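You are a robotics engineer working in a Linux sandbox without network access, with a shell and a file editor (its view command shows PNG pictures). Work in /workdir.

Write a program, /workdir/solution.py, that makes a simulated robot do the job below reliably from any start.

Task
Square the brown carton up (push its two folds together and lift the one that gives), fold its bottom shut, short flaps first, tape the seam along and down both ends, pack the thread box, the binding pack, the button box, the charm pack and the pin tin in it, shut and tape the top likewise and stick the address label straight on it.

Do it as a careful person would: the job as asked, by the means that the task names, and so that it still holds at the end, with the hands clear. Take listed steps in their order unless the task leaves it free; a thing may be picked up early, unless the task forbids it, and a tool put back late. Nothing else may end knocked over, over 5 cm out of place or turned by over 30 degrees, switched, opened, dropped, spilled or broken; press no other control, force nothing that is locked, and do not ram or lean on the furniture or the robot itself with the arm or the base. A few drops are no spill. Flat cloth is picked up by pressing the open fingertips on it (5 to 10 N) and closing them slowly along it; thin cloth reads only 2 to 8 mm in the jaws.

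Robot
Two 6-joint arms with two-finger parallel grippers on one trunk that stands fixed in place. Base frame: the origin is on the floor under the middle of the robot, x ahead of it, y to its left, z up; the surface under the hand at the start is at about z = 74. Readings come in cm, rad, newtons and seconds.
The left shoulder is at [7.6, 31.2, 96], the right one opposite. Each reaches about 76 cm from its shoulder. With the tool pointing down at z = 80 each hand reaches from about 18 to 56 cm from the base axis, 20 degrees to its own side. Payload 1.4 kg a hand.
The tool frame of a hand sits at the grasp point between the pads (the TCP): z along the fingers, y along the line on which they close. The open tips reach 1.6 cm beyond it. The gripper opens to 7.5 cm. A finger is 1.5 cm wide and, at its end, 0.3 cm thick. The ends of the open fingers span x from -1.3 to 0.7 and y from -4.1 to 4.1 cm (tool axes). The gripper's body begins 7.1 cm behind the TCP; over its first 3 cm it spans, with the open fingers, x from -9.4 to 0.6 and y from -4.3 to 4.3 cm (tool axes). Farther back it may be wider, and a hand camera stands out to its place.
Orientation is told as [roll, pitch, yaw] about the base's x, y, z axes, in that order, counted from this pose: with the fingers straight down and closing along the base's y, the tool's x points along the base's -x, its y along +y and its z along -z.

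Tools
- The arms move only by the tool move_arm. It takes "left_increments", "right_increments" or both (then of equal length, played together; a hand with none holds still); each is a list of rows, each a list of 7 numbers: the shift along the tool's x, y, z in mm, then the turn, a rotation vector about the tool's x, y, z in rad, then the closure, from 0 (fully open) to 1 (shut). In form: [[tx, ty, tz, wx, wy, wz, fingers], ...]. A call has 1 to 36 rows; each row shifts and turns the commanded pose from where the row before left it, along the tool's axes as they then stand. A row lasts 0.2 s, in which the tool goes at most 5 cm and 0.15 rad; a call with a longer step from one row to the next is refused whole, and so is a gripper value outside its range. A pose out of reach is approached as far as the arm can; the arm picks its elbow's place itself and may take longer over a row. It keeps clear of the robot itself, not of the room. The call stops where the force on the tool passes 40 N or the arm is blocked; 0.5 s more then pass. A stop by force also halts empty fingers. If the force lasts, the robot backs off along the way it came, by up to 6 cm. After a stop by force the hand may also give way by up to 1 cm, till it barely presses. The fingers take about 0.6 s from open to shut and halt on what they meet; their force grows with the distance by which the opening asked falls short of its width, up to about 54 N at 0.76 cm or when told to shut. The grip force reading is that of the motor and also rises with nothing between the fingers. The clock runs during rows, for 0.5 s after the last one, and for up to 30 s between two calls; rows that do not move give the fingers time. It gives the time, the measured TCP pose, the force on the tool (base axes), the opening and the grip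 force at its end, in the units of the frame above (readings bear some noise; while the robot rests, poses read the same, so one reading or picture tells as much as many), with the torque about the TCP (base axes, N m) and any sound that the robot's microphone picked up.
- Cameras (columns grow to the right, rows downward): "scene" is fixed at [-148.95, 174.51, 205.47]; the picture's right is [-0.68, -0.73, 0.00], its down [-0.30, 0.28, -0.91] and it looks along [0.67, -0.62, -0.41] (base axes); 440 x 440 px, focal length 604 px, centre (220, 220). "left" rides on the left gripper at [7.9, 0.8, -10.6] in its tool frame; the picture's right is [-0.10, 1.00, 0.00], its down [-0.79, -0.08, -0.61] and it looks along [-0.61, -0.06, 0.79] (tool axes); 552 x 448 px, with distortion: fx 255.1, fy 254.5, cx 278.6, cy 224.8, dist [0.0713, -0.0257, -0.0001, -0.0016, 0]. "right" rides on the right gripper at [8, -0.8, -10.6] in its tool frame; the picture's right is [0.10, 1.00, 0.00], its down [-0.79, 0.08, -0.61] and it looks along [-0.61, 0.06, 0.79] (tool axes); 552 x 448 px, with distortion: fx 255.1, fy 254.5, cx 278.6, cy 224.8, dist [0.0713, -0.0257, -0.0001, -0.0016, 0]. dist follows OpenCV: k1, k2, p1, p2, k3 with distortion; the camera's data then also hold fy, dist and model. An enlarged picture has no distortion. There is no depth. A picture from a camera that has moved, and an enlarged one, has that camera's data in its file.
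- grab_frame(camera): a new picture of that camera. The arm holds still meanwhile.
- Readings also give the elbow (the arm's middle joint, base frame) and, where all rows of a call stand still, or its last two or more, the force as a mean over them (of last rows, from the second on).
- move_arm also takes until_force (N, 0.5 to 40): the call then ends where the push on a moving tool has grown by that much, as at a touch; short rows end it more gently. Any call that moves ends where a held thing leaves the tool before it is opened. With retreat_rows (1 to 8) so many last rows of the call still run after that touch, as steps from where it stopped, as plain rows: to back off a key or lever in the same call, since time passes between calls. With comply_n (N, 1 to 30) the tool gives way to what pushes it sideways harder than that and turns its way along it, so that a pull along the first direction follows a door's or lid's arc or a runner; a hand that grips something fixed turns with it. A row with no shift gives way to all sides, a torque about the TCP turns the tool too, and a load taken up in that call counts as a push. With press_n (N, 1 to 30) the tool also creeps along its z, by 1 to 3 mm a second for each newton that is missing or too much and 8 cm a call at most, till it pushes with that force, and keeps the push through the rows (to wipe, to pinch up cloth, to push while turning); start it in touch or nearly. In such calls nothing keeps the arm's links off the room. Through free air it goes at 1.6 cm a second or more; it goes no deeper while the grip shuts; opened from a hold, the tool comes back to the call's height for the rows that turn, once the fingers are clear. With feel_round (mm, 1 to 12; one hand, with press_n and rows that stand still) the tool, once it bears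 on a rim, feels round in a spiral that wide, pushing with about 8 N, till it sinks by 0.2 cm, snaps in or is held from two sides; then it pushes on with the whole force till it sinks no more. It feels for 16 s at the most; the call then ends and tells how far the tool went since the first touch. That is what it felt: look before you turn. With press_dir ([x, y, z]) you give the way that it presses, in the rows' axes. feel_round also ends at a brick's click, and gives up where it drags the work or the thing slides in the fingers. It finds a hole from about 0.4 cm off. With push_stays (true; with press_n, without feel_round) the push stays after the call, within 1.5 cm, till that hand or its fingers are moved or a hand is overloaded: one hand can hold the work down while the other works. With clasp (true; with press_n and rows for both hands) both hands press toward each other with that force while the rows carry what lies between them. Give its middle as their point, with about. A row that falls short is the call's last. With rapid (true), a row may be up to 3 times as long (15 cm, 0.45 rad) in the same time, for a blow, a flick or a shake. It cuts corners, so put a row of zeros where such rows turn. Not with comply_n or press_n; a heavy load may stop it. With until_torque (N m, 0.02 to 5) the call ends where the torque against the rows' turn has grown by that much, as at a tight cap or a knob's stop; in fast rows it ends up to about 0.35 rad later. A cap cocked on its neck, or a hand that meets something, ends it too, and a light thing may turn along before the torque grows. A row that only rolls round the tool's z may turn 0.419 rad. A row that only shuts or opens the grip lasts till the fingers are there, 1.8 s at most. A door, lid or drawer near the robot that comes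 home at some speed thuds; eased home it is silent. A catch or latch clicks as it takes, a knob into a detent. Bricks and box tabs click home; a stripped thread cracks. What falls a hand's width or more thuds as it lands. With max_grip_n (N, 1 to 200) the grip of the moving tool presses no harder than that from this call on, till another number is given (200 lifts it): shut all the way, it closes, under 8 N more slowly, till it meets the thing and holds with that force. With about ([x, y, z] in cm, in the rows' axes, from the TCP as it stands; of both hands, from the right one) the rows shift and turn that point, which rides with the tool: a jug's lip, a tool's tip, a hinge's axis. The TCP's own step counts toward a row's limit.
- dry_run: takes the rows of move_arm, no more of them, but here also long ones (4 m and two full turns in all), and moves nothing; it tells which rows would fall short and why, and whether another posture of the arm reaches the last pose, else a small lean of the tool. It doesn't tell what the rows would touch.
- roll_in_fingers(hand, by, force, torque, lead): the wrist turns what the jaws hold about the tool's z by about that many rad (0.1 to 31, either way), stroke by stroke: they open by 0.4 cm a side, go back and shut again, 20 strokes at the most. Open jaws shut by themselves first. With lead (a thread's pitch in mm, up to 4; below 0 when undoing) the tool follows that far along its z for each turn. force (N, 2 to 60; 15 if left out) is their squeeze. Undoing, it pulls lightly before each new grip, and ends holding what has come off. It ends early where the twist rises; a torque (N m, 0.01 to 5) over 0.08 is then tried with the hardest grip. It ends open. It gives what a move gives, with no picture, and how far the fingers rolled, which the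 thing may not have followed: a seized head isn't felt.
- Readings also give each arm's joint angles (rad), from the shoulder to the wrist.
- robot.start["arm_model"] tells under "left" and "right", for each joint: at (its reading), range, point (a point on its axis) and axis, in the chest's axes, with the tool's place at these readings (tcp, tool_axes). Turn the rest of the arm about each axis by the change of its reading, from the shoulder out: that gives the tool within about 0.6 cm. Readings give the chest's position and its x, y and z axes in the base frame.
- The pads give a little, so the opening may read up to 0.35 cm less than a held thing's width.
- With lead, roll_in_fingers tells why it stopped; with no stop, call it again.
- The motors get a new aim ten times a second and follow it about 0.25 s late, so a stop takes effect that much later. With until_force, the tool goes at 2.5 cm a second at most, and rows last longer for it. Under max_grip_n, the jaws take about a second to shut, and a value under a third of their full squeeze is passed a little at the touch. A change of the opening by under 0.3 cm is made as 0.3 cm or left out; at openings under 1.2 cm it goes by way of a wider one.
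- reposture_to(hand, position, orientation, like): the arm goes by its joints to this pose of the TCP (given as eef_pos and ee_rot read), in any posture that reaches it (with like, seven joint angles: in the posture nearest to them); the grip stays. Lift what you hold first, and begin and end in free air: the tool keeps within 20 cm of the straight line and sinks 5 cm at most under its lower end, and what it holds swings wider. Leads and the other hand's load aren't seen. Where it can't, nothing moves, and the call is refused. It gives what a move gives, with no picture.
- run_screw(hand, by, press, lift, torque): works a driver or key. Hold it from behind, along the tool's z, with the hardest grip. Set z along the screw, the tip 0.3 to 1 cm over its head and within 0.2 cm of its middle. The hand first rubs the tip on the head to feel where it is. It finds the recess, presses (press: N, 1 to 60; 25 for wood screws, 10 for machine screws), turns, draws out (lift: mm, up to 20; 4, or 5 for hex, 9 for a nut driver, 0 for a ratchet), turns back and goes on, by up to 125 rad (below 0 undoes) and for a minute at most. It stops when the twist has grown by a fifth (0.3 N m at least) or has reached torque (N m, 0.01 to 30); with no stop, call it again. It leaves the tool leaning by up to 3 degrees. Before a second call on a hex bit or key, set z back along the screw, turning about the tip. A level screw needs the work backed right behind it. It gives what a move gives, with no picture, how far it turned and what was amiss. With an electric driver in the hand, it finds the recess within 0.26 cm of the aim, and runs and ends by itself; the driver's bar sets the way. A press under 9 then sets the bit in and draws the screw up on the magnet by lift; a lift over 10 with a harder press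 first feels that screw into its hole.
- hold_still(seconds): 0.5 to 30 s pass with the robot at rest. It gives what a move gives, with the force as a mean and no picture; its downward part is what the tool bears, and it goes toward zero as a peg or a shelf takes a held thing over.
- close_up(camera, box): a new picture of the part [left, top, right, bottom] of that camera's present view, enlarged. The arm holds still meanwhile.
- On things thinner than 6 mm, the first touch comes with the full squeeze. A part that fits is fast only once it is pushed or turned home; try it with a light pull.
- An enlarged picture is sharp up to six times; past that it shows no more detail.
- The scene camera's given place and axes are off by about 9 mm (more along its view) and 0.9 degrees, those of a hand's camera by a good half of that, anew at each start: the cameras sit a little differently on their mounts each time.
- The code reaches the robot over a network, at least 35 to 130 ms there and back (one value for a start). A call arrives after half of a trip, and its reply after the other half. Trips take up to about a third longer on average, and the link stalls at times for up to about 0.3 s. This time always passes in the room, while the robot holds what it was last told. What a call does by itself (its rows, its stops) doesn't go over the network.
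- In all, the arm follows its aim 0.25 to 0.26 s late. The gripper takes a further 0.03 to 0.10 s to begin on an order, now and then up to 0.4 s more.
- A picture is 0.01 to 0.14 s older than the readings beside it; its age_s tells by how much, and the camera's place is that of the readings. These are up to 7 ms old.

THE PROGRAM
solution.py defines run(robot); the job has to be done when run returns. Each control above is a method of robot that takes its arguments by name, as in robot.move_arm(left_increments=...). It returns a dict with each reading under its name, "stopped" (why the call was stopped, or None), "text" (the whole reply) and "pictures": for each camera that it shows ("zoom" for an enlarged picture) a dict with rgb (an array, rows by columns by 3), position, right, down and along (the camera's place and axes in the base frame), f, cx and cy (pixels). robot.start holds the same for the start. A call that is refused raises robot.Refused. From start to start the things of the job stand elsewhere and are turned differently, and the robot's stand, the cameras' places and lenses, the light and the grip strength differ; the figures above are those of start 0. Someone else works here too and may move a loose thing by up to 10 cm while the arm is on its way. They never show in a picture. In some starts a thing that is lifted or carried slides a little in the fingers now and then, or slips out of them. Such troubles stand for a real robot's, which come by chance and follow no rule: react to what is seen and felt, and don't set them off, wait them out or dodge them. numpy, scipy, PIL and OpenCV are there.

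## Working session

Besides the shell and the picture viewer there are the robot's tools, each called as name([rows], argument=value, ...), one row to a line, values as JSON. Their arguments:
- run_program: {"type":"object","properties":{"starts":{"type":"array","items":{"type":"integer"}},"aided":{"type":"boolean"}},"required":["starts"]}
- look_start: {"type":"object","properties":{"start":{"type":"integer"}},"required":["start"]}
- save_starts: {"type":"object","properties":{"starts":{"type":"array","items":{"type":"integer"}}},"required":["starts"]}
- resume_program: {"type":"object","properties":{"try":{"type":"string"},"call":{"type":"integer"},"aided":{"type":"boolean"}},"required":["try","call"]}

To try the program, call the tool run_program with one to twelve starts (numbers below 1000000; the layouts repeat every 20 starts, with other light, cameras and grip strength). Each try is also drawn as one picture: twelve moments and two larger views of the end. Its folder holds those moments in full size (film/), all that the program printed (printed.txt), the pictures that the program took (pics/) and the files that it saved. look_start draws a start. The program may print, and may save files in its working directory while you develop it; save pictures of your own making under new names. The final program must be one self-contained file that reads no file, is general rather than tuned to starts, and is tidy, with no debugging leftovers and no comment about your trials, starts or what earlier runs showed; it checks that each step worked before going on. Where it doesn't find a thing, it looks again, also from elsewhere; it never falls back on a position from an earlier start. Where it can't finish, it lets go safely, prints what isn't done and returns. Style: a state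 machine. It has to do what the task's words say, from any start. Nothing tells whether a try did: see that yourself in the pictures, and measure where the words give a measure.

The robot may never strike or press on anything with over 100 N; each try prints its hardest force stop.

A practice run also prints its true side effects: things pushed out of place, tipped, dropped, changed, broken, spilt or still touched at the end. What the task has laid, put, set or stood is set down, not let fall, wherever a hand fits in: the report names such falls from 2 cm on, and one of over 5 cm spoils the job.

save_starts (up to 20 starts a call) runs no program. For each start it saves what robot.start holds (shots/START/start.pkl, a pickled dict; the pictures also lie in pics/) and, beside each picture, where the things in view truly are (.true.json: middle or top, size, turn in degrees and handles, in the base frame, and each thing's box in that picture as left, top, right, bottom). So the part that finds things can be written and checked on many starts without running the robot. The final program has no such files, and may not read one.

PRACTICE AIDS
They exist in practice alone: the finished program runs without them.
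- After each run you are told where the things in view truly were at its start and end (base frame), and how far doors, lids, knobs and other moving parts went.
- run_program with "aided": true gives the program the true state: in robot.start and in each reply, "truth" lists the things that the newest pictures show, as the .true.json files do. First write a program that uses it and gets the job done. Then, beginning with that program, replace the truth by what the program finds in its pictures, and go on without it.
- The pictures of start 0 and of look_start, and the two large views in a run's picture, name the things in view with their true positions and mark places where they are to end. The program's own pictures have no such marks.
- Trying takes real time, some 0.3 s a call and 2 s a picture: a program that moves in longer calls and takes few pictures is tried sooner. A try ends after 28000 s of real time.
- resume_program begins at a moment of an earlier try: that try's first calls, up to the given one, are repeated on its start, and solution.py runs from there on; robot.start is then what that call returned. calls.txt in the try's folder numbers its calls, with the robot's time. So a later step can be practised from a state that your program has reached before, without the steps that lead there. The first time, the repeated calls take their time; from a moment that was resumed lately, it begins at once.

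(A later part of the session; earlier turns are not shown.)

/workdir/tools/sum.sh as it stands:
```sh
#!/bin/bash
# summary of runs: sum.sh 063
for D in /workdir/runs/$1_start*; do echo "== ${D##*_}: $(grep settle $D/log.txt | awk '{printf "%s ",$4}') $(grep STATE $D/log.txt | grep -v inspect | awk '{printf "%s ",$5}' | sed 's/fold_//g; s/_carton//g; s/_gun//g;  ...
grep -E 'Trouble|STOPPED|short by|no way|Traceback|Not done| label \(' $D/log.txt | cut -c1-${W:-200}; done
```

run_program(starts=[30,31,32,33,34,35,36,37,38,39,40,41], aided=true)

```text
start 30: the program ran to its end; ended at 1388 s after 649 calls; force stops 0; side effects: none; picture: runs/073_start30/film.png
truly, at the start (base frame, cm): thread box middle [56.0, 25.0, 76.1], turned -90.0 degrees; brown carton inside top [35.0, -8.5, 82.3], turned -90.0 degrees; binding pack middle [47.0, 25.0, 75.6], turned -90.0 degrees; button box middle [38.0, 26.0, 75.9], turned -90.0 degrees; charm pack middle [53.0, 14.3, 75.8], turned -90.0 degrees; pin tin middle [41.0, 14.5, 75.7], turned -90.0 degrees; address label middle [59.9, -31.0, 81.5], turned -90.0 degrees; brown carton front bottom flap middle [30.4, -8.5, 74.2], turned to 0.0 degrees (shut 90.0, open 0.0); brown carton left bottom flap middle [30.8, -5.0, 74.8], turned to 0.0 degrees (shut 90.0, open 0.0); brown carton left wall middle [39.5, -5.0, 74.8], turned to 2.0 degrees (shut 90.0, open 0.0); brown carton back bottom flap middle [30.4, -24.5, 75.1], turned to 0.0 degrees (shut 90.0, open 0.0); brown carton back wall middle [39.5, -24.5, 75.1], turned to 178.0 degrees (shut 90.0, open 0.0); brown carton right bottom flap middle [30.8, -28.0, 74.5], turned to -0.0 degrees (shut 90.0, open 0.0); brown carton right wall middle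 [39.5, -28.0, 74.5], turned to 2.0 degrees (shut 90.0, open 0.0); brown carton left top flap middle [48.2, -5.0, 74.8], turned to 0.0 degrees (shut 90.0, open 0.0); brown carton front top flap middle [48.6, -8.5, 74.2], turned to 0.0 degrees (shut 90.0, open 0.0)
truly, at the end (base frame, cm): brown carton middle [45.1, 3.8, 79.2], turned -13.0 degrees; address label middle [42.3, -8.1, 84.5], turned -102.0 degrees; red tape gun middle [45.1, -47.2, 76.9], turned 0.0 degrees; order board middle [47.0, 20.5, 74.3], turned -90.0 degrees; label feeder middle [62.5, -31.0, 77.7], turned -90.0 degrees; brown carton back wall middle [41.6, -12.2, 79.2], turned to 90.5 degrees (shut 90.0, open 0.0); brown carton back top flap middle [42.5, -8.2, 84.3], turned to 90.2 degrees (shut 90.0, open 0.0)
truly, parts that move: brown carton front bottom flap turns from 90 (shut) to 0 (open) degrees: 0 at the start, -2.8 to 90.3 on the way, 90 at the end; brown carton left bottom flap turns from 90 (shut) to 0 (open) degrees: 0 at the start, 0 to 152.1 on the way, 89.7 at the end; brown carton left wall turns from 90 (shut) to 0 (open) degrees: 2 at the start, 2 to 97.1 on the way, 89.5 at the end; brown carton back bottom flap turns from 90 (shut) to 0 (open) degrees: 0 at the start, -3.6 to 90.4 on the way, 90 at the end; brown carton back wall turns from 90 (shut) to 0 (open) degrees: 178 at the start, 45 to 178 on the way, 90.5 at the end; brown carton right bottom flap turns from 90 (shut) to 0 (open) degrees: -0 at the start, -0 to 159.2 on the way, 89.7 at the end; brown carton right wall turns from 90 (shut) to 0 (open) degrees: 2 at the start, 2 to 135 on the way, 89.5 at the end; brown carton left top flap turns from 90 (shut) to 0 (open) degrees: 0 at the start, 0 to 137.9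 on the way, 89.9 at the end

start 31: the program ran to its end; ended at 1408 s after 654 calls; force stops 0; side effects: none; picture: runs/073_start31/film.png
truly, at the start (base frame, cm): brown carton middle [39.5, -8.5, 74.2], turned -90.0 degrees; thread box middle [56.0, 25.0, 76.1], turned -90.0 degrees; brown carton inside top [35.0, -8.5, 82.3], turned -90.0 degrees; binding pack middle [47.0, 25.0, 75.6], turned -90.0 degrees; button box middle [38.0, 26.0, 75.9], turned -90.0 degrees; charm pack middle [53.0, 14.3, 75.8], turned -90.0 degrees; pin tin middle [41.0, 14.5, 75.7], turned -90.0 degrees; address label middle [59.9, -31.0, 81.5], turned -90.0 degrees; brown carton front bottom flap middle [30.4, -8.5, 74.2], turned to 0.0 degrees (shut 90.0, open 0.0); brown carton left bottom flap middle [30.8, -5.0, 74.8], turned to 0.0 degrees (shut 90.0, open 0.0); brown carton back bottom flap middle [30.4, -24.5, 75.1], turned to 0.0 degrees (shut 90.0, open 0.0); brown carton left wall middle [39.5, -5.0, 74.8], turned to 2.0 degrees (shut 90.0, open 0.0); brown carton back wall middle [39.5, -24.5, 75.1], turned to 178.0 degrees (shut 90.0, open 0.0); brown carton right bottom flap middle [30.8, -28.0, 74.5], turned to -0.0 degrees (shut 90.0, open 0.0); brown carton right wall middle [39.5, -28.0, 74.5], turned to 2.0 degrees (shut 90.0, open 0.0); brown carton left top flap middle [48.2, -5.0, 74.8], turned to 0.0 degrees (shut 90.0, open 0.0)
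truly, at the end (base frame, cm): brown carton middle [43.3, 3.0, 79.2], turned -14.0 degrees; address label middle [40.4, -8.7, 84.5], turned -104.0 degrees; red tape gun middle [45.2, -47.1, 76.9], turned 0.0 degrees; order board middle [47.0, 20.5, 74.3], turned -90.0 degrees; brown carton back wall middle [39.4, -12.8, 79.2], turned to 90.5 degrees (shut 90.0, open 0.0); label feeder middle [62.5, -31.0, 77.7], turned -90.0 degrees; brown carton back top flap middle [40.4, -8.9, 84.3], turned to 90.3 degrees (shut 90.0, open 0.0)
truly, parts that move: brown carton front bottom flap turns from 90 (shut) to 0 (open) degrees: 0 at the start, -1.5 to 90.3 on the way, 90 at the end; brown carton left bottom flap turns from 90 (shut) to 0 (open) degrees: 0 at the start, 0 to 152.2 on the way, 89.7 at the end; brown carton back bottom flap turns from 90 (shut) to 0 (open) degrees: 0 at the start, -2.7 to 90.4 on the way, 90 at the end; brown carton left wall turns from 90 (shut) to 0 (open) degrees: 2 at the start, 2 to 95 on the way, 89.5 at the end; brown carton back wall turns from 90 (shut) to 0 (open) degrees: 178 at the start, 45 to 178 on the way, 90.5 at the end; brown carton right bottom flap turns from 90 (shut) to 0 (open) degrees: -0 at the start, -0 to 155.4 on the way, 89.7 at the end; brown carton right wall turns from 90 (shut) to 0 (open) degrees: 2 at the start, 2 to 135 on the way, 89.5 at the end; brown carton left top flap turns from 90 (shut) to 0 (open) degrees: 0 at the start, 0 to 137.9 on the way, 90 at the end

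start 32: the program ran to its end; ended at 1717 s after 879 calls; force stops 0; side effects: none; picture: runs/073_start32/film.png
truly, at the start (base frame, cm): thread box middle [56.0, 25.0, 76.1], turned -90.0 degrees; brown carton inside top [35.0, -8.5, 82.3], turned -90.0 degrees; binding pack middle [47.0, 25.0, 75.6], turned -90.0 degrees; button box middle [38.0, 26.0, 75.9], turned -90.0 degrees; charm pack middle [53.0, 14.3, 75.8], turned -90.0 degrees; pin tin middle [41.0, 14.5, 75.7], turned -90.0 degrees; address label middle [59.9, -31.0, 81.5], turned -90.0 degrees; brown carton front bottom flap middle [30.4, -8.5, 74.2], turned to 0.0 degrees (shut 90.0, open 0.0); brown carton left bottom flap middle [30.8, -5.0, 74.8], turned to 0.0 degrees (shut 90.0, open 0.0); brown carton back bottom flap middle [30.4, -24.5, 75.1], turned to 0.0 degrees (shut 90.0, open 0.0); brown carton left wall middle [39.5, -5.0, 74.8], turned to 2.0 degrees (shut 90.0, open 0.0); brown carton back wall middle [39.5, -24.5, 75.1], turned to 178.0 degrees (shut 90.0, open 0.0); brown carton right bottom flap middle [30.8, -28.0, 74.5], turned to -0.0 degrees (shut 90.0, open 0.0); brown carton right wall middle [39.5, -28.0, 74.5], turned to 2.0 degrees (shut 90.0, open 0.0); brown carton front top flap middle [48.6, -8.5, 74.2], turned to 0.0 degrees (shut 90.0, open 0.0); brown carton left top flap middle [48.2, -5.0, 74.8], turned to 0.0 degrees (shut 90.0, open 0.0)
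truly, at the end (base frame, cm): brown carton middle [48.2, -2.6, 79.3], turned -31.0 degrees; thread box middle [40.8, -11.8, 76.1], turned 150.0 degrees; button box middle [51.0, -12.9, 76.8], turned -35.0 degrees; charm pack middle [45.8, -8.2, 77.1], turned -29.0 degrees; pin tin middle [48.1, -16.4, 75.9], turned -32.0 degrees; address label middle [59.9, -31.0, 81.5], turned -90.0 degrees; red tape gun middle [45.2, -47.1, 76.9], turned 0.0 degrees; brown carton back top flap middle [39.6, -16.5, 88.4], turned to 0.8 degrees (shut 90.0, open 0.0); brown carton back wall middle [39.6, -16.5, 79.2], turned to 89.4 degrees (shut 90.0, open 0.0); order board middle [47.0, 20.5, 74.3], turned -90.0 degrees; label feeder middle [62.5, -31.0, 77.7], turned -90.0 degrees; brown carton right top flap middle [50.6, -13.5, 84.9], turned to 76.8 degrees (shut 90.0, open 0.0); brown carton back bottom flap middle [41.7, -13.0, 74.2], turned to 89.8 degrees (shut 90.0, open 0.0); brown carton right wall middle [53.9, -15.6, 79.3], turned to 90.6 degrees (shut 90.0, open 0.0)
truly, parts that move: brown carton front bottom flap turns from 90 (shut) to 0 (open) degrees: 0 at the start, -1.8 to 90.5 on the way, 89.9 at the end; brown carton left bottom flap turns from 90 (shut) to 0 (open) degrees: 0 at the start, 0 to 152.4 on the way, 89.7 at the end; brown carton back bottom flap turns from 90 (shut) to 0 (open) degrees: 0 at the start, -2.7 to 90.5 on the way, 89.8 at the end; brown carton left wall turns from 90 (shut) to 0 (open) degrees: 2 at the start, 2 to 96.5 on the way, 90.6 at the end; brown carton back wall turns from 90 (shut) to 0 (open) degrees: 178 at the start, 45 to 178 on the way, 89.4 at the end; brown carton right bottom flap turns from 90 (shut) to 0 (open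) degrees: -0 at the start, -0 to 154.5 on the way, 89.7 at the end; brown carton right wall turns from 90 (shut) to 0 (open) degrees: 2 at the start, 2 to 135 on the way, 90.6 at the end; brown carton front top flap turns from 90 (shut) to 0 (open) degrees: 0 at the start, -2.1 to 3 on the way, -1.5 at the end
The strip of tape is not whole.
Trouble in pack: an arm was stopped: stopped in row 15 (left hand): the arm was blocked; the commanded pose is now the measured one.
Trouble in pack: an arm was stopped: stopped in row 4 (left hand): the held thing left the tool; the commanded pose is now the measured one.
Not done: shut and tape its top; stick the label on.

start 33: the program ran to its end; ended at 1389 s after 664 calls; force stops 0; side effects: none; picture: runs/073_start33/film.png
truly, at the start (base frame, cm): brown carton middle [39.5, -8.5, 74.2], turned -90.0 degrees; thread box middle [56.0, 25.0, 76.1], turned -90.0 degrees; brown carton inside top [35.0, -8.5, 82.3], turned -90.0 degrees; binding pack middle [47.0, 25.0, 75.6], turned -90.0 degrees; button box middle [38.0, 26.0, 75.9], turned -90.0 degrees; charm pack middle [53.0, 14.3, 75.8], turned -90.0 degrees; pin tin middle [41.0, 14.5, 75.7], turned -90.0 degrees; address label middle [59.9, -31.0, 81.5], turned -90.0 degrees; brown carton front bottom flap middle [30.4, -8.5, 74.2], turned to 0.0 degrees (shut 90.0, open 0.0); brown carton left bottom flap middle [30.8, -5.0, 74.8], turned to 0.0 degrees (shut 90.0, open 0.0); brown carton back bottom flap middle [30.4, -24.5, 75.1], turned to 0.0 degrees (shut 90.0, open 0.0); brown carton left wall middle [39.5, -5.0, 74.8], turned to 2.0 degrees (shut 90.0, open 0.0); brown carton back wall middle [39.5, -24.5, 75.1], turned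 to 178.0 degrees (shut 90.0, open 0.0); brown carton right bottom flap middle [30.8, -28.0, 74.5], turned to -0.0 degrees (shut 90.0, open 0.0); brown carton right wall middle [39.5, -28.0, 74.5], turned to 2.0 degrees (shut 90.0, open 0.0); brown carton front top flap middle [48.6, -8.5, 74.2], turned to 0.0 degrees (shut 90.0, open 0.0)
truly, at the end (base frame, cm): brown carton middle [44.6, 3.7, 79.2], turned -13.0 degrees; address label middle [41.7, -8.0, 84.5], turned -102.0 degrees; red tape gun middle [45.0, -47.1, 76.9], turned 0.0 degrees; order board middle [47.0, 20.5, 74.3], turned -90.0 degrees; brown carton back wall middle [41.1, -12.3, 79.2], turned to 90.4 degrees (shut 90.0, open 0.0); label feeder middle [62.5, -31.0, 77.7], turned -90.0 degrees; brown carton back top flap middle [42.0, -8.3, 84.3], turned to 90.2 degrees (shut 90.0, open 0.0)
truly, parts that move: brown carton front bottom flap turns from 90 (shut) to 0 (open) degrees: 0 at the start, -1.8 to 90.4 on the way, 90 at the end; brown carton left bottom flap turns from 90 (shut) to 0 (open) degrees: 0 at the start, 0 to 152.5 on the way, 89.7 at the end; brown carton back bottom flap turns from 90 (shut) to 0 (open) degrees: 0 at the start, -3 to 90.3 on the way, 90 at the end; brown carton left wall turns from 90 (shut) to 0 (open) degrees: 2 at the start, 2 to 96 on the way, 89.6 at the end; brown carton back wall turns from 90 (shut) to 0 (open) degrees: 178 at the start, 45 to 178 on the way, 90.4 at the end; brown carton right bottom flap turns from 90 (shut) to 0 (open) degrees: -0 at the start, -0 to 151.2 on the way, 89.7 at the end; brown carton right wall turns from 90 (shut) to 0 (open) degrees: 2 at the start, 2 to 135 on the way, 89.6 at the end; brown carton front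 top flap turns from 90 (shut) to 0 (open) degrees: 0 at the start, -2.1 to 90.3 on the way, 90.1 at the end

start 34: the program ran to its end; ended at 1353 s after 648 calls; force stops 0; side effects: none; picture: runs/073_start34/film.png
truly, at the start (base frame, cm): brown carton middle [39.5, -8.5, 74.2], turned -90.0 degrees; thread box middle [56.0, 25.0, 76.1], turned -90.0 degrees; brown carton inside top [35.0, -8.5, 82.3], turned -90.0 degrees; binding pack middle [47.0, 25.0, 75.6], turned -90.0 degrees; button box middle [38.0, 26.0, 75.9], turned -90.0 degrees; charm pack middle [53.0, 14.3, 75.8], turned -90.0 degrees; pin tin middle [41.0, 14.5, 75.7], turned -90.0 degrees; address label middle [59.9, -31.0, 81.5], turned -90.0 degrees; brown carton front bottom flap middle [30.4, -8.5, 74.2], turned to 0.0 degrees (shut 90.0, open 0.0); brown carton left bottom flap middle [30.8, -5.0, 74.8], turned to 0.0 degrees (shut 90.0, open 0.0); brown carton left wall middle [39.5, -5.0, 74.8], turned to 2.0 degrees (shut 90.0, open 0.0); brown carton back bottom flap middle [30.4, -24.5, 75.1], turned to 0.0 degrees (shut 90.0, open 0.0); brown carton back wall middle [39.5, -24.5, 75.1], turned to 178.0 degrees (shut 90.0, open 0.0); brown carton right bottom flap middle [30.8, -28.0, 74.5], turned to -0.0 degrees (shut 90.0, open 0.0); brown carton left top flap middle [48.2, -5.0, 74.8], turned to 0.0 degrees (shut 90.0, open 0.0); brown carton front top flap middle [48.6, -8.5, 74.2], turned to 0.0 degrees (shut 90.0, open 0.0)
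truly, at the end (base frame, cm): brown carton middle [43.2, 3.8, 79.2], turned -10.0 degrees; address label middle [41.0, -8.3, 84.5], turned -100.0 degrees; red tape gun middle [45.0, -47.0, 76.9], turned -1.0 degrees; order board middle [47.0, 20.5, 74.3], turned -90.0 degrees; brown carton back wall middle [40.4, -12.3, 79.2], turned to 90.4 degrees (shut 90.0, open 0.0); label feeder middle [62.5, -31.0, 77.7], turned -90.0 degrees; brown carton back top flap middle [41.1, -8.3, 84.3], turned to 90.3 degrees (shut 90.0, open 0.0)
truly, parts that move: brown carton front bottom flap turns from 90 (shut) to 0 (open) degrees: 0 at the start, -2.1 to 90.3 on the way, 90 at the end; brown carton left bottom flap turns from 90 (shut) to 0 (open) degrees: 0 at the start, 0 to 152.6 on the way, 89.7 at the end; brown carton left wall turns from 90 (shut) to 0 (open) degrees: 2 at the start, 2 to 96.4 on the way, 89.6 at the end; brown carton back bottom flap turns from 90 (shut) to 0 (open) degrees: 0 at the start, -2.7 to 90.3 on the way, 90 at the end; brown carton back wall turns from 90 (shut) to 0 (open) degrees: 178 at the start, 45 to 178 on the way, 90.4 at the end; brown carton right bottom flap turns from 90 (shut) to 0 (open) degrees: -0 at the start, -0 to 152.7 on the way, 89.7 at the end; brown carton left top flap turns from 90 (shut) to 0 (open) degrees: 0 at the start, 0 to 137.9 on the way, 90 at the end; brown carton front top flap turns from 90 (shut) to 0 (open) degrees: 0 at the start, -2.1 to 90.3 on the way, 90.1 at the end

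start 35: the program ran to its end; ended at 1390 s after 649 calls; force stops 0; side effects: none; picture: runs/073_start35/film.png
truly, at the start (base frame, cm): brown carton middle [39.5, -8.5, 74.2], turned -90.0 degrees; thread box middle [56.0, 25.0, 76.1], turned -90.0 degrees; brown carton inside top [35.0, -8.5, 82.3], turned -90.0 degrees; binding pack middle [47.0, 25.0, 75.6], turned -90.0 degrees; button box middle [38.0, 26.0, 75.9], turned -90.0 degrees; charm pack middle [53.0, 14.3, 75.8], turned -90.0 degrees; pin tin middle [41.0, 14.5, 75.7], turned -90.0 degrees; address label middle [59.9, -31.0, 81.5], turned -90.0 degrees; brown carton left bottom flap middle [30.8, -5.0, 74.8], turned to 0.0 degrees (shut 90.0, open 0.0); brown carton front bottom flap middle [30.4, -8.5, 74.2], turned to 0.0 degrees (shut 90.0, open 0.0); brown carton left wall middle [39.5, -5.0, 74.8], turned to 2.0 degrees (shut 90.0, open 0.0); brown carton back bottom flap middle [30.4, -24.5, 75.1], turned to 0.0 degrees (shut 90.0, open 0.0); brown carton back wall middle [39.5, -24.5, 75.1], turned to 178.0 degrees (shut 90.0, open 0.0); brown carton right bottom flap middle [30.8, -28.0, 74.5], turned to -0.0 degrees (shut 90.0, open 0.0); brown carton left top flap middle [48.2, -5.0, 74.8], turned to 0.0 degrees (shut 90.0, open 0.0); brown carton front top flap middle [48.6, -8.5, 74.2], turned to 0.0 degrees (shut 90.0, open 0.0)
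truly, at the end (base frame, cm): brown carton middle [44.4, 4.2, 79.2], turned -13.0 degrees; address label middle [41.8, -7.8, 84.6], turned -103.0 degrees; red tape gun middle [44.9, -46.9, 76.9], turned 0.0 degrees; order board middle [47.0, 20.5, 74.3], turned -90.0 degrees; label feeder middle [62.5, -31.0, 77.7], turned -90.0 degrees; brown carton back wall middle [41.2, -11.8, 79.2], turned to 91.9 degrees (shut 90.0, open 0.0); brown carton back top flap middle [42.1, -7.9, 84.3], turned to 90.3 degrees (shut 90.0, open 0.0)
truly, parts that move: brown carton left bottom flap turns from 90 (shut) to 0 (open) degrees: 0 at the start, 0 to 152.2 on the way, 89.7 at the end; brown carton front bottom flap turns from 90 (shut) to 0 (open) degrees: 0 at the start, -2.6 to 90.3 on the way, 90 at the end; brown carton left wall turns from 90 (shut) to 0 (open) degrees: 2 at the start, 2 to 97.1 on the way, 88.1 at the end; brown carton back bottom flap turns from 90 (shut) to 0 (open) degrees: 0 at the start, -4.1 to 90.4 on the way, 90 at the end; brown carton back wall turns from 90 (shut) to 0 (open) degrees: 178 at the start, 45 to 178 on the way, 91.9 at the end; brown carton right bottom flap turns from 90 (shut) to 0 (open) degrees: -0 at the start, -0 to 155.1 on the way, 89.7 at the end; brown carton left top flap turns from 90 (shut) to 0 (open) degrees: 0 at the start, 0 to 151.3 on the way, 90.6 at the end; brown carton front top flap turns from 90 (shut) to 0 (open) degrees: 0 at the start, -2.1 to 90.3 on the way, 90.1 at the end

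start 36: the program ran to its end; ended at 1422 s after 673 calls; force stops 0; side effects: none; picture: runs/073_start36/film.png
truly, at the start (base frame, cm): thread box middle [56.0, 25.0, 76.1], turned -90.0 degrees; brown carton inside top [35.0, -8.5, 82.3], turned -90.0 degrees; binding pack middle [47.0, 25.0, 75.6], turned -90.0 degrees; button box middle [38.0, 26.0, 75.9], turned -90.0 degrees; charm pack middle [53.0, 14.3, 75.8], turned -90.0 degrees; pin tin middle [41.0, 14.5, 75.7], turned -90.0 degrees; address label middle [59.9, -31.0, 81.5], turned -90.0 degrees; brown carton left bottom flap middle [30.8, -5.0, 74.8], turned to 0.0 degrees (shut 90.0, open 0.0); brown carton front bottom flap middle [30.4, -8.5, 74.2], turned to 0.0 degrees (shut 90.0, open 0.0); brown carton left wall middle [39.5, -5.0, 74.8], turned to 2.0 degrees (shut 90.0, open 0.0); brown carton back bottom flap middle [30.4, -24.5, 75.1], turned to 0.0 degrees (shut 90.0, open 0.0); brown carton back wall middle [39.5, -24.5, 75.1], turned to 178.0 degrees (shut 90.0, open 0.0); brown carton left top flap middle [48.2, -5.0, 74.8], turned to 0.0 degrees (shut 90.0, open 0.0); brown carton front top flap middle [48.6, -8.5, 74.2], turned to 0.0 degrees (shut 90.0, open 0.0); brown carton right bottom flap middle [30.8, -28.0, 74.5], turned to -0.0 degrees (shut 90.0, open 0.0); brown carton right wall middle [39.5, -28.0, 74.5], turned to 2.0 degrees (shut 90.0, open 0.0)
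truly, at the end (base frame, cm): brown carton middle [43.7, 3.2, 79.2], turned -15.0 degrees; address label middle [40.4, -8.6, 84.5], turned -106.0 degrees; red tape gun middle [44.9, -46.9, 76.9], turned 0.0 degrees; order board middle [47.0, 20.5, 74.3], turned -90.0 degrees; brown carton back wall middle [39.5, -12.6, 79.2], turned to 90.4 degrees (shut 90.0, open 0.0); label feeder middle [62.5, -31.0, 77.7], turned -90.0 degrees; brown carton back top flap middle [40.6, -8.7, 84.3], turned to 90.2 degrees (shut 90.0, open 0.0)
truly, parts that move: brown carton left bottom flap turns from 90 (shut) to 0 (open) degrees: 0 at the start, 0 to 152.2 on the way, 89.7 at the end; brown carton front bottom flap turns from 90 (shut) to 0 (open) degrees: 0 at the start, -1.5 to 90.3 on the way, 90 at the end; brown carton left wall turns from 90 (shut) to 0 (open) degrees: 2 at the start, 2 to 96.5 on the way, 89.6 at the end; brown carton back bottom flap turns from 90 (shut) to 0 (open) degrees: 0 at the start, -2.3 to 90.3 on the way, 90 at the end; brown carton back wall turns from 90 (shut) to 0 (open) degrees: 178 at the start, 45 to 178 on the way, 90.4 at the end; brown carton left top flap turns from 90 (shut) to 0 (open) degrees: 0 at the start, 0 to 137.9 on the way, 89.9 at the end; brown carton front top flap turns from 90 (shut) to 0 (open) degrees: 0 at the start, -2.1 to 90.3 on the way, 90.1 at the end; brown carton right bottom flap turns from 90 (shut) to 0 (open) degrees: -0 at the start, -0 to 150.4 on the way, 89.7 at the end
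Trouble in pack: a finger landed on the pin tin.

start 37: the program ran to its end; ended at 642 s after 366 calls; force stops 0; side effects: none; picture: runs/073_start37/film.png
truly, at the start (base frame, cm): thread box middle [56.0, 25.0, 76.1], turned -90.0 degrees; brown carton inside top [35.0, -8.5, 82.3], turned -90.0 degrees; binding pack middle [47.0, 25.0, 75.6], turned -90.0 degrees; button box middle [38.0, 26.0, 75.9], turned -90.0 degrees; charm pack middle [53.0, 14.3, 75.8], turned -90.0 degrees; pin tin middle [41.0, 14.5, 75.7], turned -90.0 degrees; address label middle [59.9, -31.0, 81.5], turned -90.0 degrees; brown carton front bottom flap middle [30.4, -8.5, 74.2], turned to 0.0 degrees (shut 90.0, open 0.0); brown carton left bottom flap middle [30.8, -5.0, 74.8], turned to 0.0 degrees (shut 90.0, open 0.0); brown carton left wall middle [39.5, -5.0, 74.8], turned to 2.0 degrees (shut 90.0, open 0.0); brown carton back bottom flap middle [30.4, -24.5, 75.1], turned to 0.0 degrees (shut 90.0, open 0.0); brown carton back wall middle [39.5, -24.5, 75.1], turned to 178.0 degrees (shut 90.0, open 0.0); brown carton right bottom flap middle [30.8, -28.0, 74.5], turned to -0.0 degrees (shut 90.0, open 0.0); brown carton left top flap middle [48.2, -5.0, 74.8], turned to 0.0 degrees (shut 90.0, open 0.0); brown carton front top flap middle [48.6, -8.5, 74.2], turned to 0.0 degrees (shut 90.0, open 0.0); brown carton right wall middle [39.5, -28.0, 74.5], turned to 2.0 degrees (shut 90.0, open 0.0)
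truly, at the end (base frame, cm): brown carton middle [39.2, -16.9, 87.1], turned -29.0 degrees; brown carton inside top [43.2, -9.8, 91.6], turned -29.0 degrees; charm pack middle [53.0, 14.3, 75.8], turned -90.0 degrees; address label middle [59.9, -31.0, 81.5], turned -90.0 degrees; red tape gun middle [41.3, -49.6, 76.7], turned 141.0 degrees; brown carton front bottom flap middle [41.2, -13.4, 92.2], turned to 90.2 degrees (shut 90.0, open 0.0); brown carton front top flap middle [39.2, -16.9, 78.0], turned to 0.7 degrees (shut 90.0, open 0.0); order board middle [47.0, 20.5, 74.3], turned -90.0 degrees; brown carton right bottom flap middle [50.2, -13.6, 91.7], turned to 91.5 degrees (shut 90.0, open 0.0); brown carton right wall middle [53.6, -15.7, 87.1], turned to 87.6 degrees (shut 90.0, open 0.0); label feeder middle [62.5, -31.0, 77.7], turned -90.0 degrees; brown carton left bottom flap middle [36.7, -6.4, 91.7], turned to 91.0 degrees (shut 90.0, open 0.0)
truly, parts that move: brown carton front bottom flap turns from 90 (shut) to 0 (open) degrees: 0 at the start, -2 to 90.3 on the way, 90.2 at the end; brown carton left bottom flap turns from 90 (shut) to 0 (open) degrees: 0 at the start, 0 to 152.1 on the way, 91 at the end; brown carton left wall turns from 90 (shut) to 0 (open) degrees: 2 at the start, 2 to 95.5 on the way, 87.6 at the end; brown carton back bottom flap turns from 90 (shut) to 0 (open) degrees: 0 at the start, -3.6 to 90.3 on the way, 90.3 at the end; brown carton back wall turns from 90 (shut) to 0 (open) degrees: 178 at the start, 45 to 178 on the way, 92.4 at the end; brown carton right bottom flap turns from 90 (shut) to 0 (open) degrees: -0 at the start, -0 to 152.4 on the way, 91.5 at the end; brown carton left top flap turns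 from 90 (shut) to 0 (open) degrees: 0 at the start, 0 to 0 on the way, -0 at the end; brown carton front top flap turns from 90 (shut) to 0 (open) degrees: 0 at the start, 0 to 2.2 on the way, 0.7 at the end
Trouble in tape: an arm was stopped: stopped in row 11 (right hand): the held thing left the tool; the commanded pose is now the measured one.
Trouble in tape: the tape gun is nowhere to be seen.
Trouble in tape: the tape gun is nowhere to be seen.
Trouble in tape: the tape gun is nowhere to be seen.
Trouble in tape: the tape gun is nowhere to be seen.
Trouble in tape: the tape gun is nowhere to be seen.
Trouble in return_gun: the tape gun is nowhere to be seen.
Not done: shut and tape its bottom; pack it; shut and tape its top; stick the label on; put the gun back.

start 38: the program ran to its end; ended at 1405 s after 677 calls; force stops 0; side effects: none; picture: runs/073_start38/film.png
truly, at the start (base frame, cm): brown carton middle [39.5, -8.5, 74.2], turned -90.0 degrees; thread box middle [56.0, 25.0, 76.1], turned -90.0 degrees; brown carton inside top [35.0, -8.5, 82.3], turned -90.0 degrees; binding pack middle [47.0, 25.0, 75.6], turned -90.0 degrees; button box middle [38.0, 26.0, 75.9], turned -90.0 degrees; charm pack middle [53.0, 14.3, 75.8], turned -90.0 degrees; pin tin middle [41.0, 14.5, 75.7], turned -90.0 degrees; address label middle [59.9, -31.0, 81.5], turned -90.0 degrees; brown carton left bottom flap middle [30.8, -5.0, 74.8], turned to 0.0 degrees (shut 90.0, open 0.0); brown carton front bottom flap middle [30.4, -8.5, 74.2], turned to 0.0 degrees (shut 90.0, open 0.0); brown carton left wall middle [39.5, -5.0, 74.8], turned to 2.0 degrees (shut 90.0, open 0.0); brown carton back bottom flap middle [30.4, -24.5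, 75.1], turned to 0.0 degrees (shut 90.0, open 0.0); brown carton back wall middle [39.5, -24.5, 75.1], turned to 178.0 degrees (shut 90.0, open 0.0); brown carton left top flap middle [48.2, -5.0, 74.8], turned to 0.0 degrees (shut 90.0, open 0.0); brown carton front top flap middle [48.6, -8.5, 74.2], turned to 0.0 degrees (shut 90.0, open 0.0); brown carton right bottom flap middle [30.8, -28.0, 74.5], turned to -0.0 degrees (shut 90.0, open 0.0)
truly, at the end (base frame, cm): brown carton middle [45.0, 3.6, 79.2], turned -15.0 degrees; address label middle [41.9, -8.3, 84.5], turned -105.0 degrees; red tape gun middle [44.7, -46.7, 76.9], turned 0.0 degrees; order board middle [47.0, 20.5, 74.3], turned -90.0 degrees; brown carton back wall middle [40.9, -12.3, 79.2], turned to 90.4 degrees (shut 90.0, open 0.0); label feeder middle [62.5, -31.0, 77.7], turned -90.0 degrees; brown carton back top flap middle [42.0, -8.3, 84.3], turned to 90.2 degrees (shut 90.0, open 0.0)
truly, parts that move: brown carton left bottom flap turns from 90 (shut) to 0 (open) degrees: 0 at the start, 0 to 152.5 on the way, 89.7 at the end; brown carton front bottom flap turns from 90 (shut) to 0 (open) degrees: 0 at the start, -2.1 to 90.3 on the way, 90 at the end; brown carton left wall turns from 90 (shut) to 0 (open) degrees: 2 at the start, 2 to 95.8 on the way, 89.6 at the end; brown carton back bottom flap turns from 90 (shut) to 0 (open) degrees: 0 at the start, -2.6 to 90.4 on the way, 90 at the end; brown carton back wall turns from 90 (shut) to 0 (open) degrees: 178 at the start, 45 to 178 on the way, 90.4 at the end; brown carton left top flap turns from 90 (shut) to 0 (open) degrees: 0 at the start, 0 to 137.9 on the way, 90 at the end; brown carton front top flap turns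 from 90 (shut) to 0 (open) degrees: 0 at the start, -2.1 to 90.3 on the way, 90.1 at the end; brown carton right bottom flap turns from 90 (shut) to 0 (open) degrees: -0 at the start, -0 to 154.5 on the way, 89.7 at the end
Trouble in pack: the hand missed the binding pack.

start 39: the program ran to its end; ended at 1406 s after 656 calls; force stops 0; side effects: none; picture: runs/073_start39/film.png
truly, at the start (base frame, cm): brown carton middle [39.5, -8.5, 74.2], turned -90.0 degrees; thread box middle [56.0, 25.0, 76.1], turned -90.0 degrees; brown carton inside top [35.0, -8.5, 82.3], turned -90.0 degrees; binding pack middle [47.0, 25.0, 75.6], turned -90.0 degrees; button box middle [38.0, 26.0, 75.9], turned -90.0 degrees; charm pack middle [53.0, 14.3, 75.8], turned -90.0 degrees; pin tin middle [41.0, 14.5, 75.7], turned -90.0 degrees; address label middle [59.9, -31.0, 81.5], turned -90.0 degrees; brown carton front bottom flap middle [30.4, -8.5, 74.2], turned to 0.0 degrees (shut 90.0, open 0.0); brown carton left bottom flap middle [30.8, -5.0, 74.8], turned to 0.0 degrees (shut 90.0, open 0.0); brown carton left wall middle [39.5, -5.0, 74.8], turned to 2.0 degrees (shut 90.0, open 0.0); brown carton back bottom flap middle [30.4, -24.5, 75.1], turned to 0.0 degrees (shut 90.0, open 0.0); brown carton back wall middle [39.5, -24.5, 75.1], turned to 178.0 degrees (shut 90.0, open 0.0); brown carton left top flap middle [48.2, -5.0, 74.8], turned to 0.0 degrees (shut 90.0, open 0.0); brown carton front top flap middle [48.6, -8.5, 74.2], turned to 0.0 degrees (shut 90.0, open 0.0); brown carton back top flap middle [48.6, -24.5, 75.1], turned to 0.0 degrees (shut 90.0, open 0.0)
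truly, at the end (base frame, cm): brown carton middle [44.1, 3.4, 79.2], turned -13.0 degrees; address label middle [41.4, -8.6, 84.6], turned -103.0 degrees; red tape gun middle [45.0, -47.2, 76.9], turned 0.0 degrees; order board middle [47.0, 20.5, 74.3], turned -90.0 degrees; brown carton back wall middle [41.0, -12.7, 79.2], turned to 91.9 degrees (shut 90.0, open 0.0); label feeder middle [62.5, -31.0, 77.7], turned -90.0 degrees; brown carton back top flap middle [41.9, -8.7, 84.3], turned to 90.3 degrees (shut 90.0, open 0.0)
truly, parts that move: brown carton front bottom flap turns from 90 (shut) to 0 (open) degrees: 0 at the start, -1.7 to 90.3 on the way, 90 at the end; brown carton left bottom flap turns from 90 (shut) to 0 (open) degrees: 0 at the start, 0 to 152.3 on the way, 89.7 at the end; brown carton left wall turns from 90 (shut) to 0 (open) degrees: 2 at the start, 2 to 135 on the way, 88.1 at the end; brown carton back bottom flap turns from 90 (shut) to 0 (open) degrees: 0 at the start, -2.4 to 90.4 on the way, 90 at the end; brown carton back wall turns from 90 (shut) to 0 (open) degrees: 178 at the start, 45 to 178 on the way, 91.9 at the end; brown carton left top flap turns from 90 (shut) to 0 (open) degrees: 0 at the start, 0 to 151.1 on the way, 90.5 at the end; brown carton front top flap turns from 90 (shut) to 0 (open) degrees: 0 at the start, -2.2 to 90.3 on the way, 90.1 at the end; brown carton back top flap turns from 90 (shut) to 0 (open) degrees: 0 at the start, 0 to 90.4 on the way, 90.3 at the end

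start 40: the program ran to its end; ended at 1464 s after 699 calls; force stops 0; side effects: none; picture: runs/073_start40/film.png
truly, at the start (base frame, cm): brown carton middle [42.3, -9.7, 74.2], turned -92.0 degrees; thread box middle [58.1, 22.6, 76.1], turned -103.0 degrees; brown carton inside top [37.8, -9.6, 82.3], turned -92.0 degrees; binding pack middle [49.4, 24.6, 75.6], turned -103.0 degrees; button box middle [40.9, 27.7, 75.9], turned -103.0 degrees; charm pack middle [52.8, 12.8, 75.8], turned -103.0 degrees; pin tin middle [41.1, 15.8, 75.7], turned -103.0 degrees; address label middle [60.0, -30.3, 81.5], turned -102.0 degrees; brown carton back bottom flap middle [32.7, -25.5, 75.1], turned to 0.0 degrees (shut 90.0, open 0.0); brown carton back wall middle [41.8, -25.7, 75.1], turned to 178.0 degrees (shut 90.0, open 0.0); brown carton front bottom flap middle [33.1, -9.5, 74.2], turned to 0.0 degrees (shut 90.0, open 0.0); brown carton right bottom flap middle [33.0, -29.0, 74.5], turned to -0.0 degrees (shut 90.0, open 0.0); brown carton left bottom flap middle [33.6, -6.0, 74.8], turned to 0.0 degrees (shut 90.0, open 0.0); brown carton right wall middle [41.7, -29.3, 74.5], turned to 2.0 degrees (shut 90.0, open 0.0); brown carton left wall middle [42.3, -6.2, 74.8], turned to 2.0 degrees (shut 90.0, open 0.0); order board middle [48.4, 20.2, 74.3], turned -103.0 degrees
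truly, at the end (base frame, cm): brown carton middle [43.6, 3.9, 79.2], turned -13.0 degrees; address label middle [40.8, -8.2, 84.5], turned -103.0 degrees; red tape gun middle [44.9, -47.0, 76.9], turned 1.0 degrees; order board middle [48.4, 20.2, 74.3], turned -103.0 degrees; brown carton back wall middle [40.1, -12.1, 79.2], turned to 90.5 degrees (shut 90.0, open 0.0); label feeder middle [62.6, -30.8, 77.7], turned -102.0 degrees; brown carton back top flap middle [41.0, -8.2, 84.3], turned to 90.3 degrees (shut 90.0, open 0.0)
truly, parts that move: brown carton back bottom flap turns from 90 (shut) to 0 (open) degrees: 0 at the start, -2 to 90.3 on the way, 90 at the end; brown carton back wall turns from 90 (shut) to 0 (open) degrees: 178 at the start, 45 to 178 on the way, 90.5 at the end; brown carton front bottom flap turns from 90 (shut) to 0 (open) degrees: 0 at the start, -2.9 to 90.3 on the way, 90 at the end; brown carton right bottom flap turns from 90 (shut) to 0 (open) degrees: -0 at the start, -0 to 149.4 on the way, 89.7 at the end; brown carton left bottom flap turns from 90 (shut) to 0 (open) degrees: 0 at the start, 0 to 152.4 on the way, 89.7 at the end; brown carton right wall turns from 90 (shut) to 0 (open) degrees: 2 at the start, 2 to 135 on the way, 89.6 at the end; brown carton left wall turns from 90 (shut) to 0 (open) degrees: 2 at the start, 2 to 95.4 on the way, 89.5 at the end; brown carton right top flap turns from 90 (shut) to 0 (open) degrees: -0 at the start, -0 to 143.5 on the way, 90 at the end

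start 41: the program ran to its end; ended at 1401 s after 673 calls; force stops 0; side effects: none; picture: runs/073_start41/film.png
truly, at the start (base frame, cm): thread box middle [56.9, 26.5, 76.1], turned -91.0 degrees; brown carton inside top [32.6, -10.9, 82.3], turned -81.0 degrees; binding pack middle [47.9, 26.6, 75.6], turned -91.0 degrees; button box middle [38.9, 27.8, 75.9], turned -91.0 degrees; charm pack middle [53.7, 15.8, 75.8], turned -91.0 degrees; pin tin middle [41.7, 16.2, 75.7], turned -91.0 degrees; address label middle [62.3, -30.8, 81.5], turned -81.0 degrees; brown carton left bottom flap middle [27.8, -8.1, 74.8], turned to 0.0 degrees (shut 90.0, open 0.0); brown carton front bottom flap middle [28.0, -11.6, 74.2], turned to 0.0 degrees (shut 90.0, open 0.0); brown carton left wall middle [36.5, -6.8, 74.8], turned to 2.0 degrees (shut 90.0, open 0.0); brown carton back bottom flap middle [30.4, -27.4, 75.1], turned to 0.0 degrees (shut 90.0, open 0.0); brown carton back wall middle [39.4, -26.0, 75.1], turned to 178.0 degrees (shut 90.0, open 0.0); brown carton left top flap middle [45.1, -5.5, 74.8], turned to 0.0 degrees (shut 90.0, open 0.0); brown carton front top flap middle [46.0, -8.9, 74.2], turned to 0.0 degrees (shut 90.0, open 0.0); brown carton right bottom flap middle [31.3, -30.8, 74.5], turned to -0.0 degrees (shut 90.0, open 0.0); brown carton right wall middle [39.9, -29.5, 74.5], turned to 2.0 degrees (shut 90.0, open 0.0)
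truly, at the end (base frame, cm): brown carton middle [45.1, 3.3, 79.2], turned -14.0 degrees; address label middle [42.2, -8.1, 84.5], turned -103.0 degrees; red tape gun middle [44.0, -46.5, 76.9], turned -2.0 degrees; order board middle [47.8, 22.1, 74.3], turned -91.0 degrees; brown carton back wall middle [41.4, -12.7, 79.2], turned to 90.4 degrees (shut 90.0, open 0.0); brown carton back top flap middle [42.3, -8.7, 84.3], turned to 90.2 degrees (shut 90.0, open 0.0); label feeder middle [64.8, -30.3, 77.7], turned -81.0 degrees
truly, parts that move: brown carton left bottom flap turns from 90 (shut) to 0 (open) degrees: 0 at the start, 0 to 152.1 on the way, 89.7 at the end; brown carton front bottom flap turns from 90 (shut) to 0 (open) degrees: 0 at the start, -1.5 to 90.3 on the way, 90 at the end; brown carton left wall turns from 90 (shut) to 0 (open) degrees: 2 at the start, 2 to 96.3 on the way, 89.6 at the end; brown carton back bottom flap turns from 90 (shut) to 0 (open) degrees: 0 at the start, -2 to 90.3 on the way, 90 at the end; brown carton back wall turns from 90 (shut) to 0 (open) degrees: 178 at the start, 45 to 178 on the way, 90.4 at the end; brown carton left top flap turns from 90 (shut) to 0 (open) degrees: 0 at the start, 0 to 137.9 on the way, 89.9 at the end; brown carton front top flap turns from 90 (shut) to 0 (open) degrees: 0 at the start, -2.1 to 90.3 on the way, 90.2 at the end; brown carton right bottom flap turns from 90 (shut) to 0 (open) degrees: -0 at the start, -0 to 149.6 on the way, 89.7 at the end
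```

```bash
cd /workdir; tools/sum.sh 073 | sed 's/look_in //g'
```

```text
== start30: oxooo-oooooooooooo  square stand short move long tape check_tape turn_over stand pack shove pack shove pack pack pack move short long tape check_tape align label check_label return return rest 
27    find address label (58.73 -31.42 179.8) 603 0.92 0.91 0.91  err (-0.1 -0.11 0 -0.22)
593    find address label (58.82 -31.4 -0.34) 66 0.91 0.91 0.91  err (-0.02 -0.09 0 -0.34)
626    label (-0.36 -0.19 -0.05) 1.12 (84.5 84.5)
632    find address label (41.36 -8.35 167.4) 132 0.94 0.95 0.95  err (0.13 0.06 0.05 -0.63)
== start31: oxooo-oooooooooooo  square stand short move long tape check_tape turn_over stand pack shove pack shove pack pack pack move short long tape check_tape align label check_label return return rest 
27    find address label (60.7 -30.49 0.45) 593 0.92 0.87 0.87  err (0.22 0.11 0 0.45)
594    find address label (60.62 -30.48 0.31) 66 0.91 0.90 0.90  err (0.14 0.12 0 0.31)
627    label (-0.04 -0.1 -0.05) 0.10 (84.4 84.5)
633    find address label (40.93 -8.33 165.9) 126 0.93 0.95 0.95  err (-0.05 -0.03 0.05 -0.13)
== start32: ooooo-oooooo-ooooo  square stand short move long tape check_tape tape check_tape turn_over stand pack shove pack recover move pack move shove shove move shove move pack pack pack recover pack move short short move short move short move short move short move short 
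27    find address label (59.31 -30.92 0.11) 553 0.93 0.95 0.95  err (0.05 0.02 0 0.11)
414    STOPPED stopped in row 15 (left hand): the arm was blocked; the commanded pose is now the measured one | left joints allow a turn about the tool's z of: [0.873, -1.745] / stops so far: 1 / stop
414 PRINT Trouble in pack: an arm was stopped: stopped in row 15 (left hand): the arm was blocked; the commanded pose is now the measured one.
601    STOPPED stopped in row 4 (left hand): the held thing left the tool; the commanded pose is now the measured one | left joints allow a turn about the tool's z of: [0.698, -3.491] / stops so far: 
601 PRINT Trouble in pack: an arm was stopped: stopped in row 4 (left hand): the held thing left the tool; the commanded pose is now the measured one.
879 PRINT Not done: shut and tape its top; stick the label on.
== start33: ooooo-oooooooooooo  square stand short move long tape check_tape turn_over stand pack shove pack shove pack pack pack move short long move tape check_tape align label check_label return return rest 
27    find address label (59.39 -31.13 0.01) 463 0.92 0.84 0.84  err (0.02 0.02 0 0.01)
608    find address label (59.43 -31.12 -0.1) 66 0.91 0.91 0.91  err (0.06 0.02 0 -0.1)
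641    label (-0.4 -0.07 -0.05) 0.74 (84.5 84.5)
647    find address label (41.19 -8.1 167.5) 132 0.94 0.95 0.95  err (0.02 0.05 0.05 -0.54)
== start34: ooooo-oooooooooooo  square stand short move long tape check_tape turn_over stand pack shove pack shove pack pack pack move short long tape check_tape align label check_label return return rest 
27    find address label (60.32 -30.91 0.2) 492 0.93 0.98 0.98  err (0.1 0.01 0 0.2)
592    find address label (60.28 -30.87 0.07) 66 0.91 0.89 0.89  err (0.05 0.06 0 0.07)
625    label (-0.06 -0.31 -0.05) -0.05 (84.4 84.6)
631    find address label (41.28 -8.24 -10.19) 132 0.91 0.94 0.94  err (-0.05 -0.02 0.05 -0.19)
== start35: oxooo-ooooooooooo-  square stand short move long tape check_tape turn_over stand pack shove pack shove pack pack pack move short long tape check_tape align label check_label return return rest 
27    find address label (59.24 -31.63 -0.43) 490 0.93 0.98 0.98  err (-0.05 -0.17 0 -0.43)
593    find address label (59.26 -31.62 179.5) 66 0.91 0.89 0.89  err (-0.03 -0.16 0 -0.53)
626    label (-0.19 -0.27 0.05) 0.62 (84.4 84.7)
632    find address label (41.28 -8.34 -13.7) 132 0.91 0.94 0.94  err (0.08 -0.08 -0.05 -0.7)
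== start36: ooooo-oooooooooooo  square stand short move long tape check_tape turn_over stand pack shove pack shove pack pack pack recover pack move short long tape check_tape align label check_label return return rest 
27    find address label (60.57 -30.48 0.36) 604 0.91 0.98 0.98  err (0.15 0.13 0 0.36)
388 PRINT Trouble in pack: a finger landed on the pin tin.
617    find address label (60.56 -30.45 0.22) 66 0.91 0.91 0.91  err (0.13 0.16 0 0.22)
650    label (-0.13 -0.28 -0.05) -0.96 (84.5 84.5)
656    find address label (40.86 -8.16 164.2) 132 0.92 0.95 0.95  err (-0.06 0.05 0.05 0.23)
== start37: ooooo-oooooo-ooooo  square stand short move long tape recover tape recover tape recover tape recover tape recover tape recover tape 
27    find address label (61.12 -30.59 0.48) 563 0.95 0.99 0.99  err (0.17 0.15 0 0.48)
225    STOPPED stopped in row 11 (right hand): the held thing left the tool; the commanded pose is now the measured one | right joints allow a turn about the tool's z of: [0.873, -3.316] / heard: thud
225 PRINT Trouble in tape: an arm was stopped: stopped in row 11 (right hand): the held thing left the tool; the commanded pose is now the measured one.
250 PRINT Trouble in tape: the tape gun is nowhere to be seen.
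272 PRINT Trouble in tape: the tape gun is nowhere to be seen.
294 PRINT Trouble in tape: the tape gun is nowhere to be seen.
316 PRINT Trouble in tape: the tape gun is nowhere to be seen.
338 PRINT Trouble in tape: the tape gun is nowhere to be seen.
364 PRINT Trouble in return_gun: the tape gun is nowhere to be seen.
366 PRINT Not done: shut and tape its bottom; pack it; shut and tape its top; stick the label on; put the gun back.
== start38: ooooo-oooooooooooo  square stand short move long tape check_tape turn_over stand pack shove pack recover pack shove pack pack pack move short long tape check_tape align label check_label return return rest 
27    find address label (59.1 -30.8 0.29) 509 0.93 0.96 0.96  err (0.09 0.12 0 0.29)
314 PRINT Trouble in pack: the hand missed the binding pack.
621    find address label (59.09 -30.78 180.1) 66 0.90 0.90 0.90  err (0.07 0.13 0 0.13)
654    label (-0.1 -0.26 -0.05) -0.49 (84.4 84.5)
660    find address label (41 -8.23 165.6) 132 0.91 0.94 0.94  err (-0.02 -0.01 0.05 0.57)
== start39: ooooo-oooooooooooo  square stand move short move long tape check_tape turn_over stand pack shove pack shove pack pack pack move short long tape check_tape align label check_label return return rest 
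27    find address label (59.89 -30.85 0.2) 488 0.93 0.97 0.97  err (0.08 0.06 0 0.2)
600    find address label (59.9 -30.8 180.2) 66 0.90 0.90 0.90  err (0.09 0.11 0 0.17)
633    label (-0.15 -0.32 0.05) -0.51 (84.4 84.7)
639    find address label (41.27 -8.42 167) 129 0.93 0.95 0.95  err (-0.04 0.09 -0.05 0.03)
== start40: oooooxoooooooooooo  align square stand move short move long tape check_tape turn_over stand pack shove pack shove pack pack pack move short long tape check_tape align label check_label return return rest 
27    find address label (60.55 -30.43 -11.46) 528 0.93 0.99 0.99  err (0.15 0 0 0.54)
639    find address label (60.52 -30.37 -11.58) 66 0.91 0.91 0.91  err (0.13 0.06 0 0.42)
672    label (-0.17 -0.36 -0.05) -0.20 (84.4 84.6)
678    find address label (41.18 -8.32 166.6) 132 0.94 0.95 0.95  err (-0.02 0.01 0.05 -0.39)
== start41: ooooo-oooooooooooo  align square stand short move long tape check_tape turn_over stand pack shove pack shove pack pack pack move short long tape check_tape align label check_label return return rest 
27    find address label (61.52 -30.47 9.48) 438 0.87 0.67 0.67  err (0.02 0.19 0 0.48)
618    find address label (61.59 -30.41 9.35) 66 0.91 0.90 0.90  err (0.08 0.25 0 0.35)
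650    label (-0.21 0.23 -0.05) 0.41 (84.5 84.5)
656    find address label (41.34 -7.91 -12.94) 132 0.92 0.94 0.94  err (-0.07 0.05 0.05 0.06)
```

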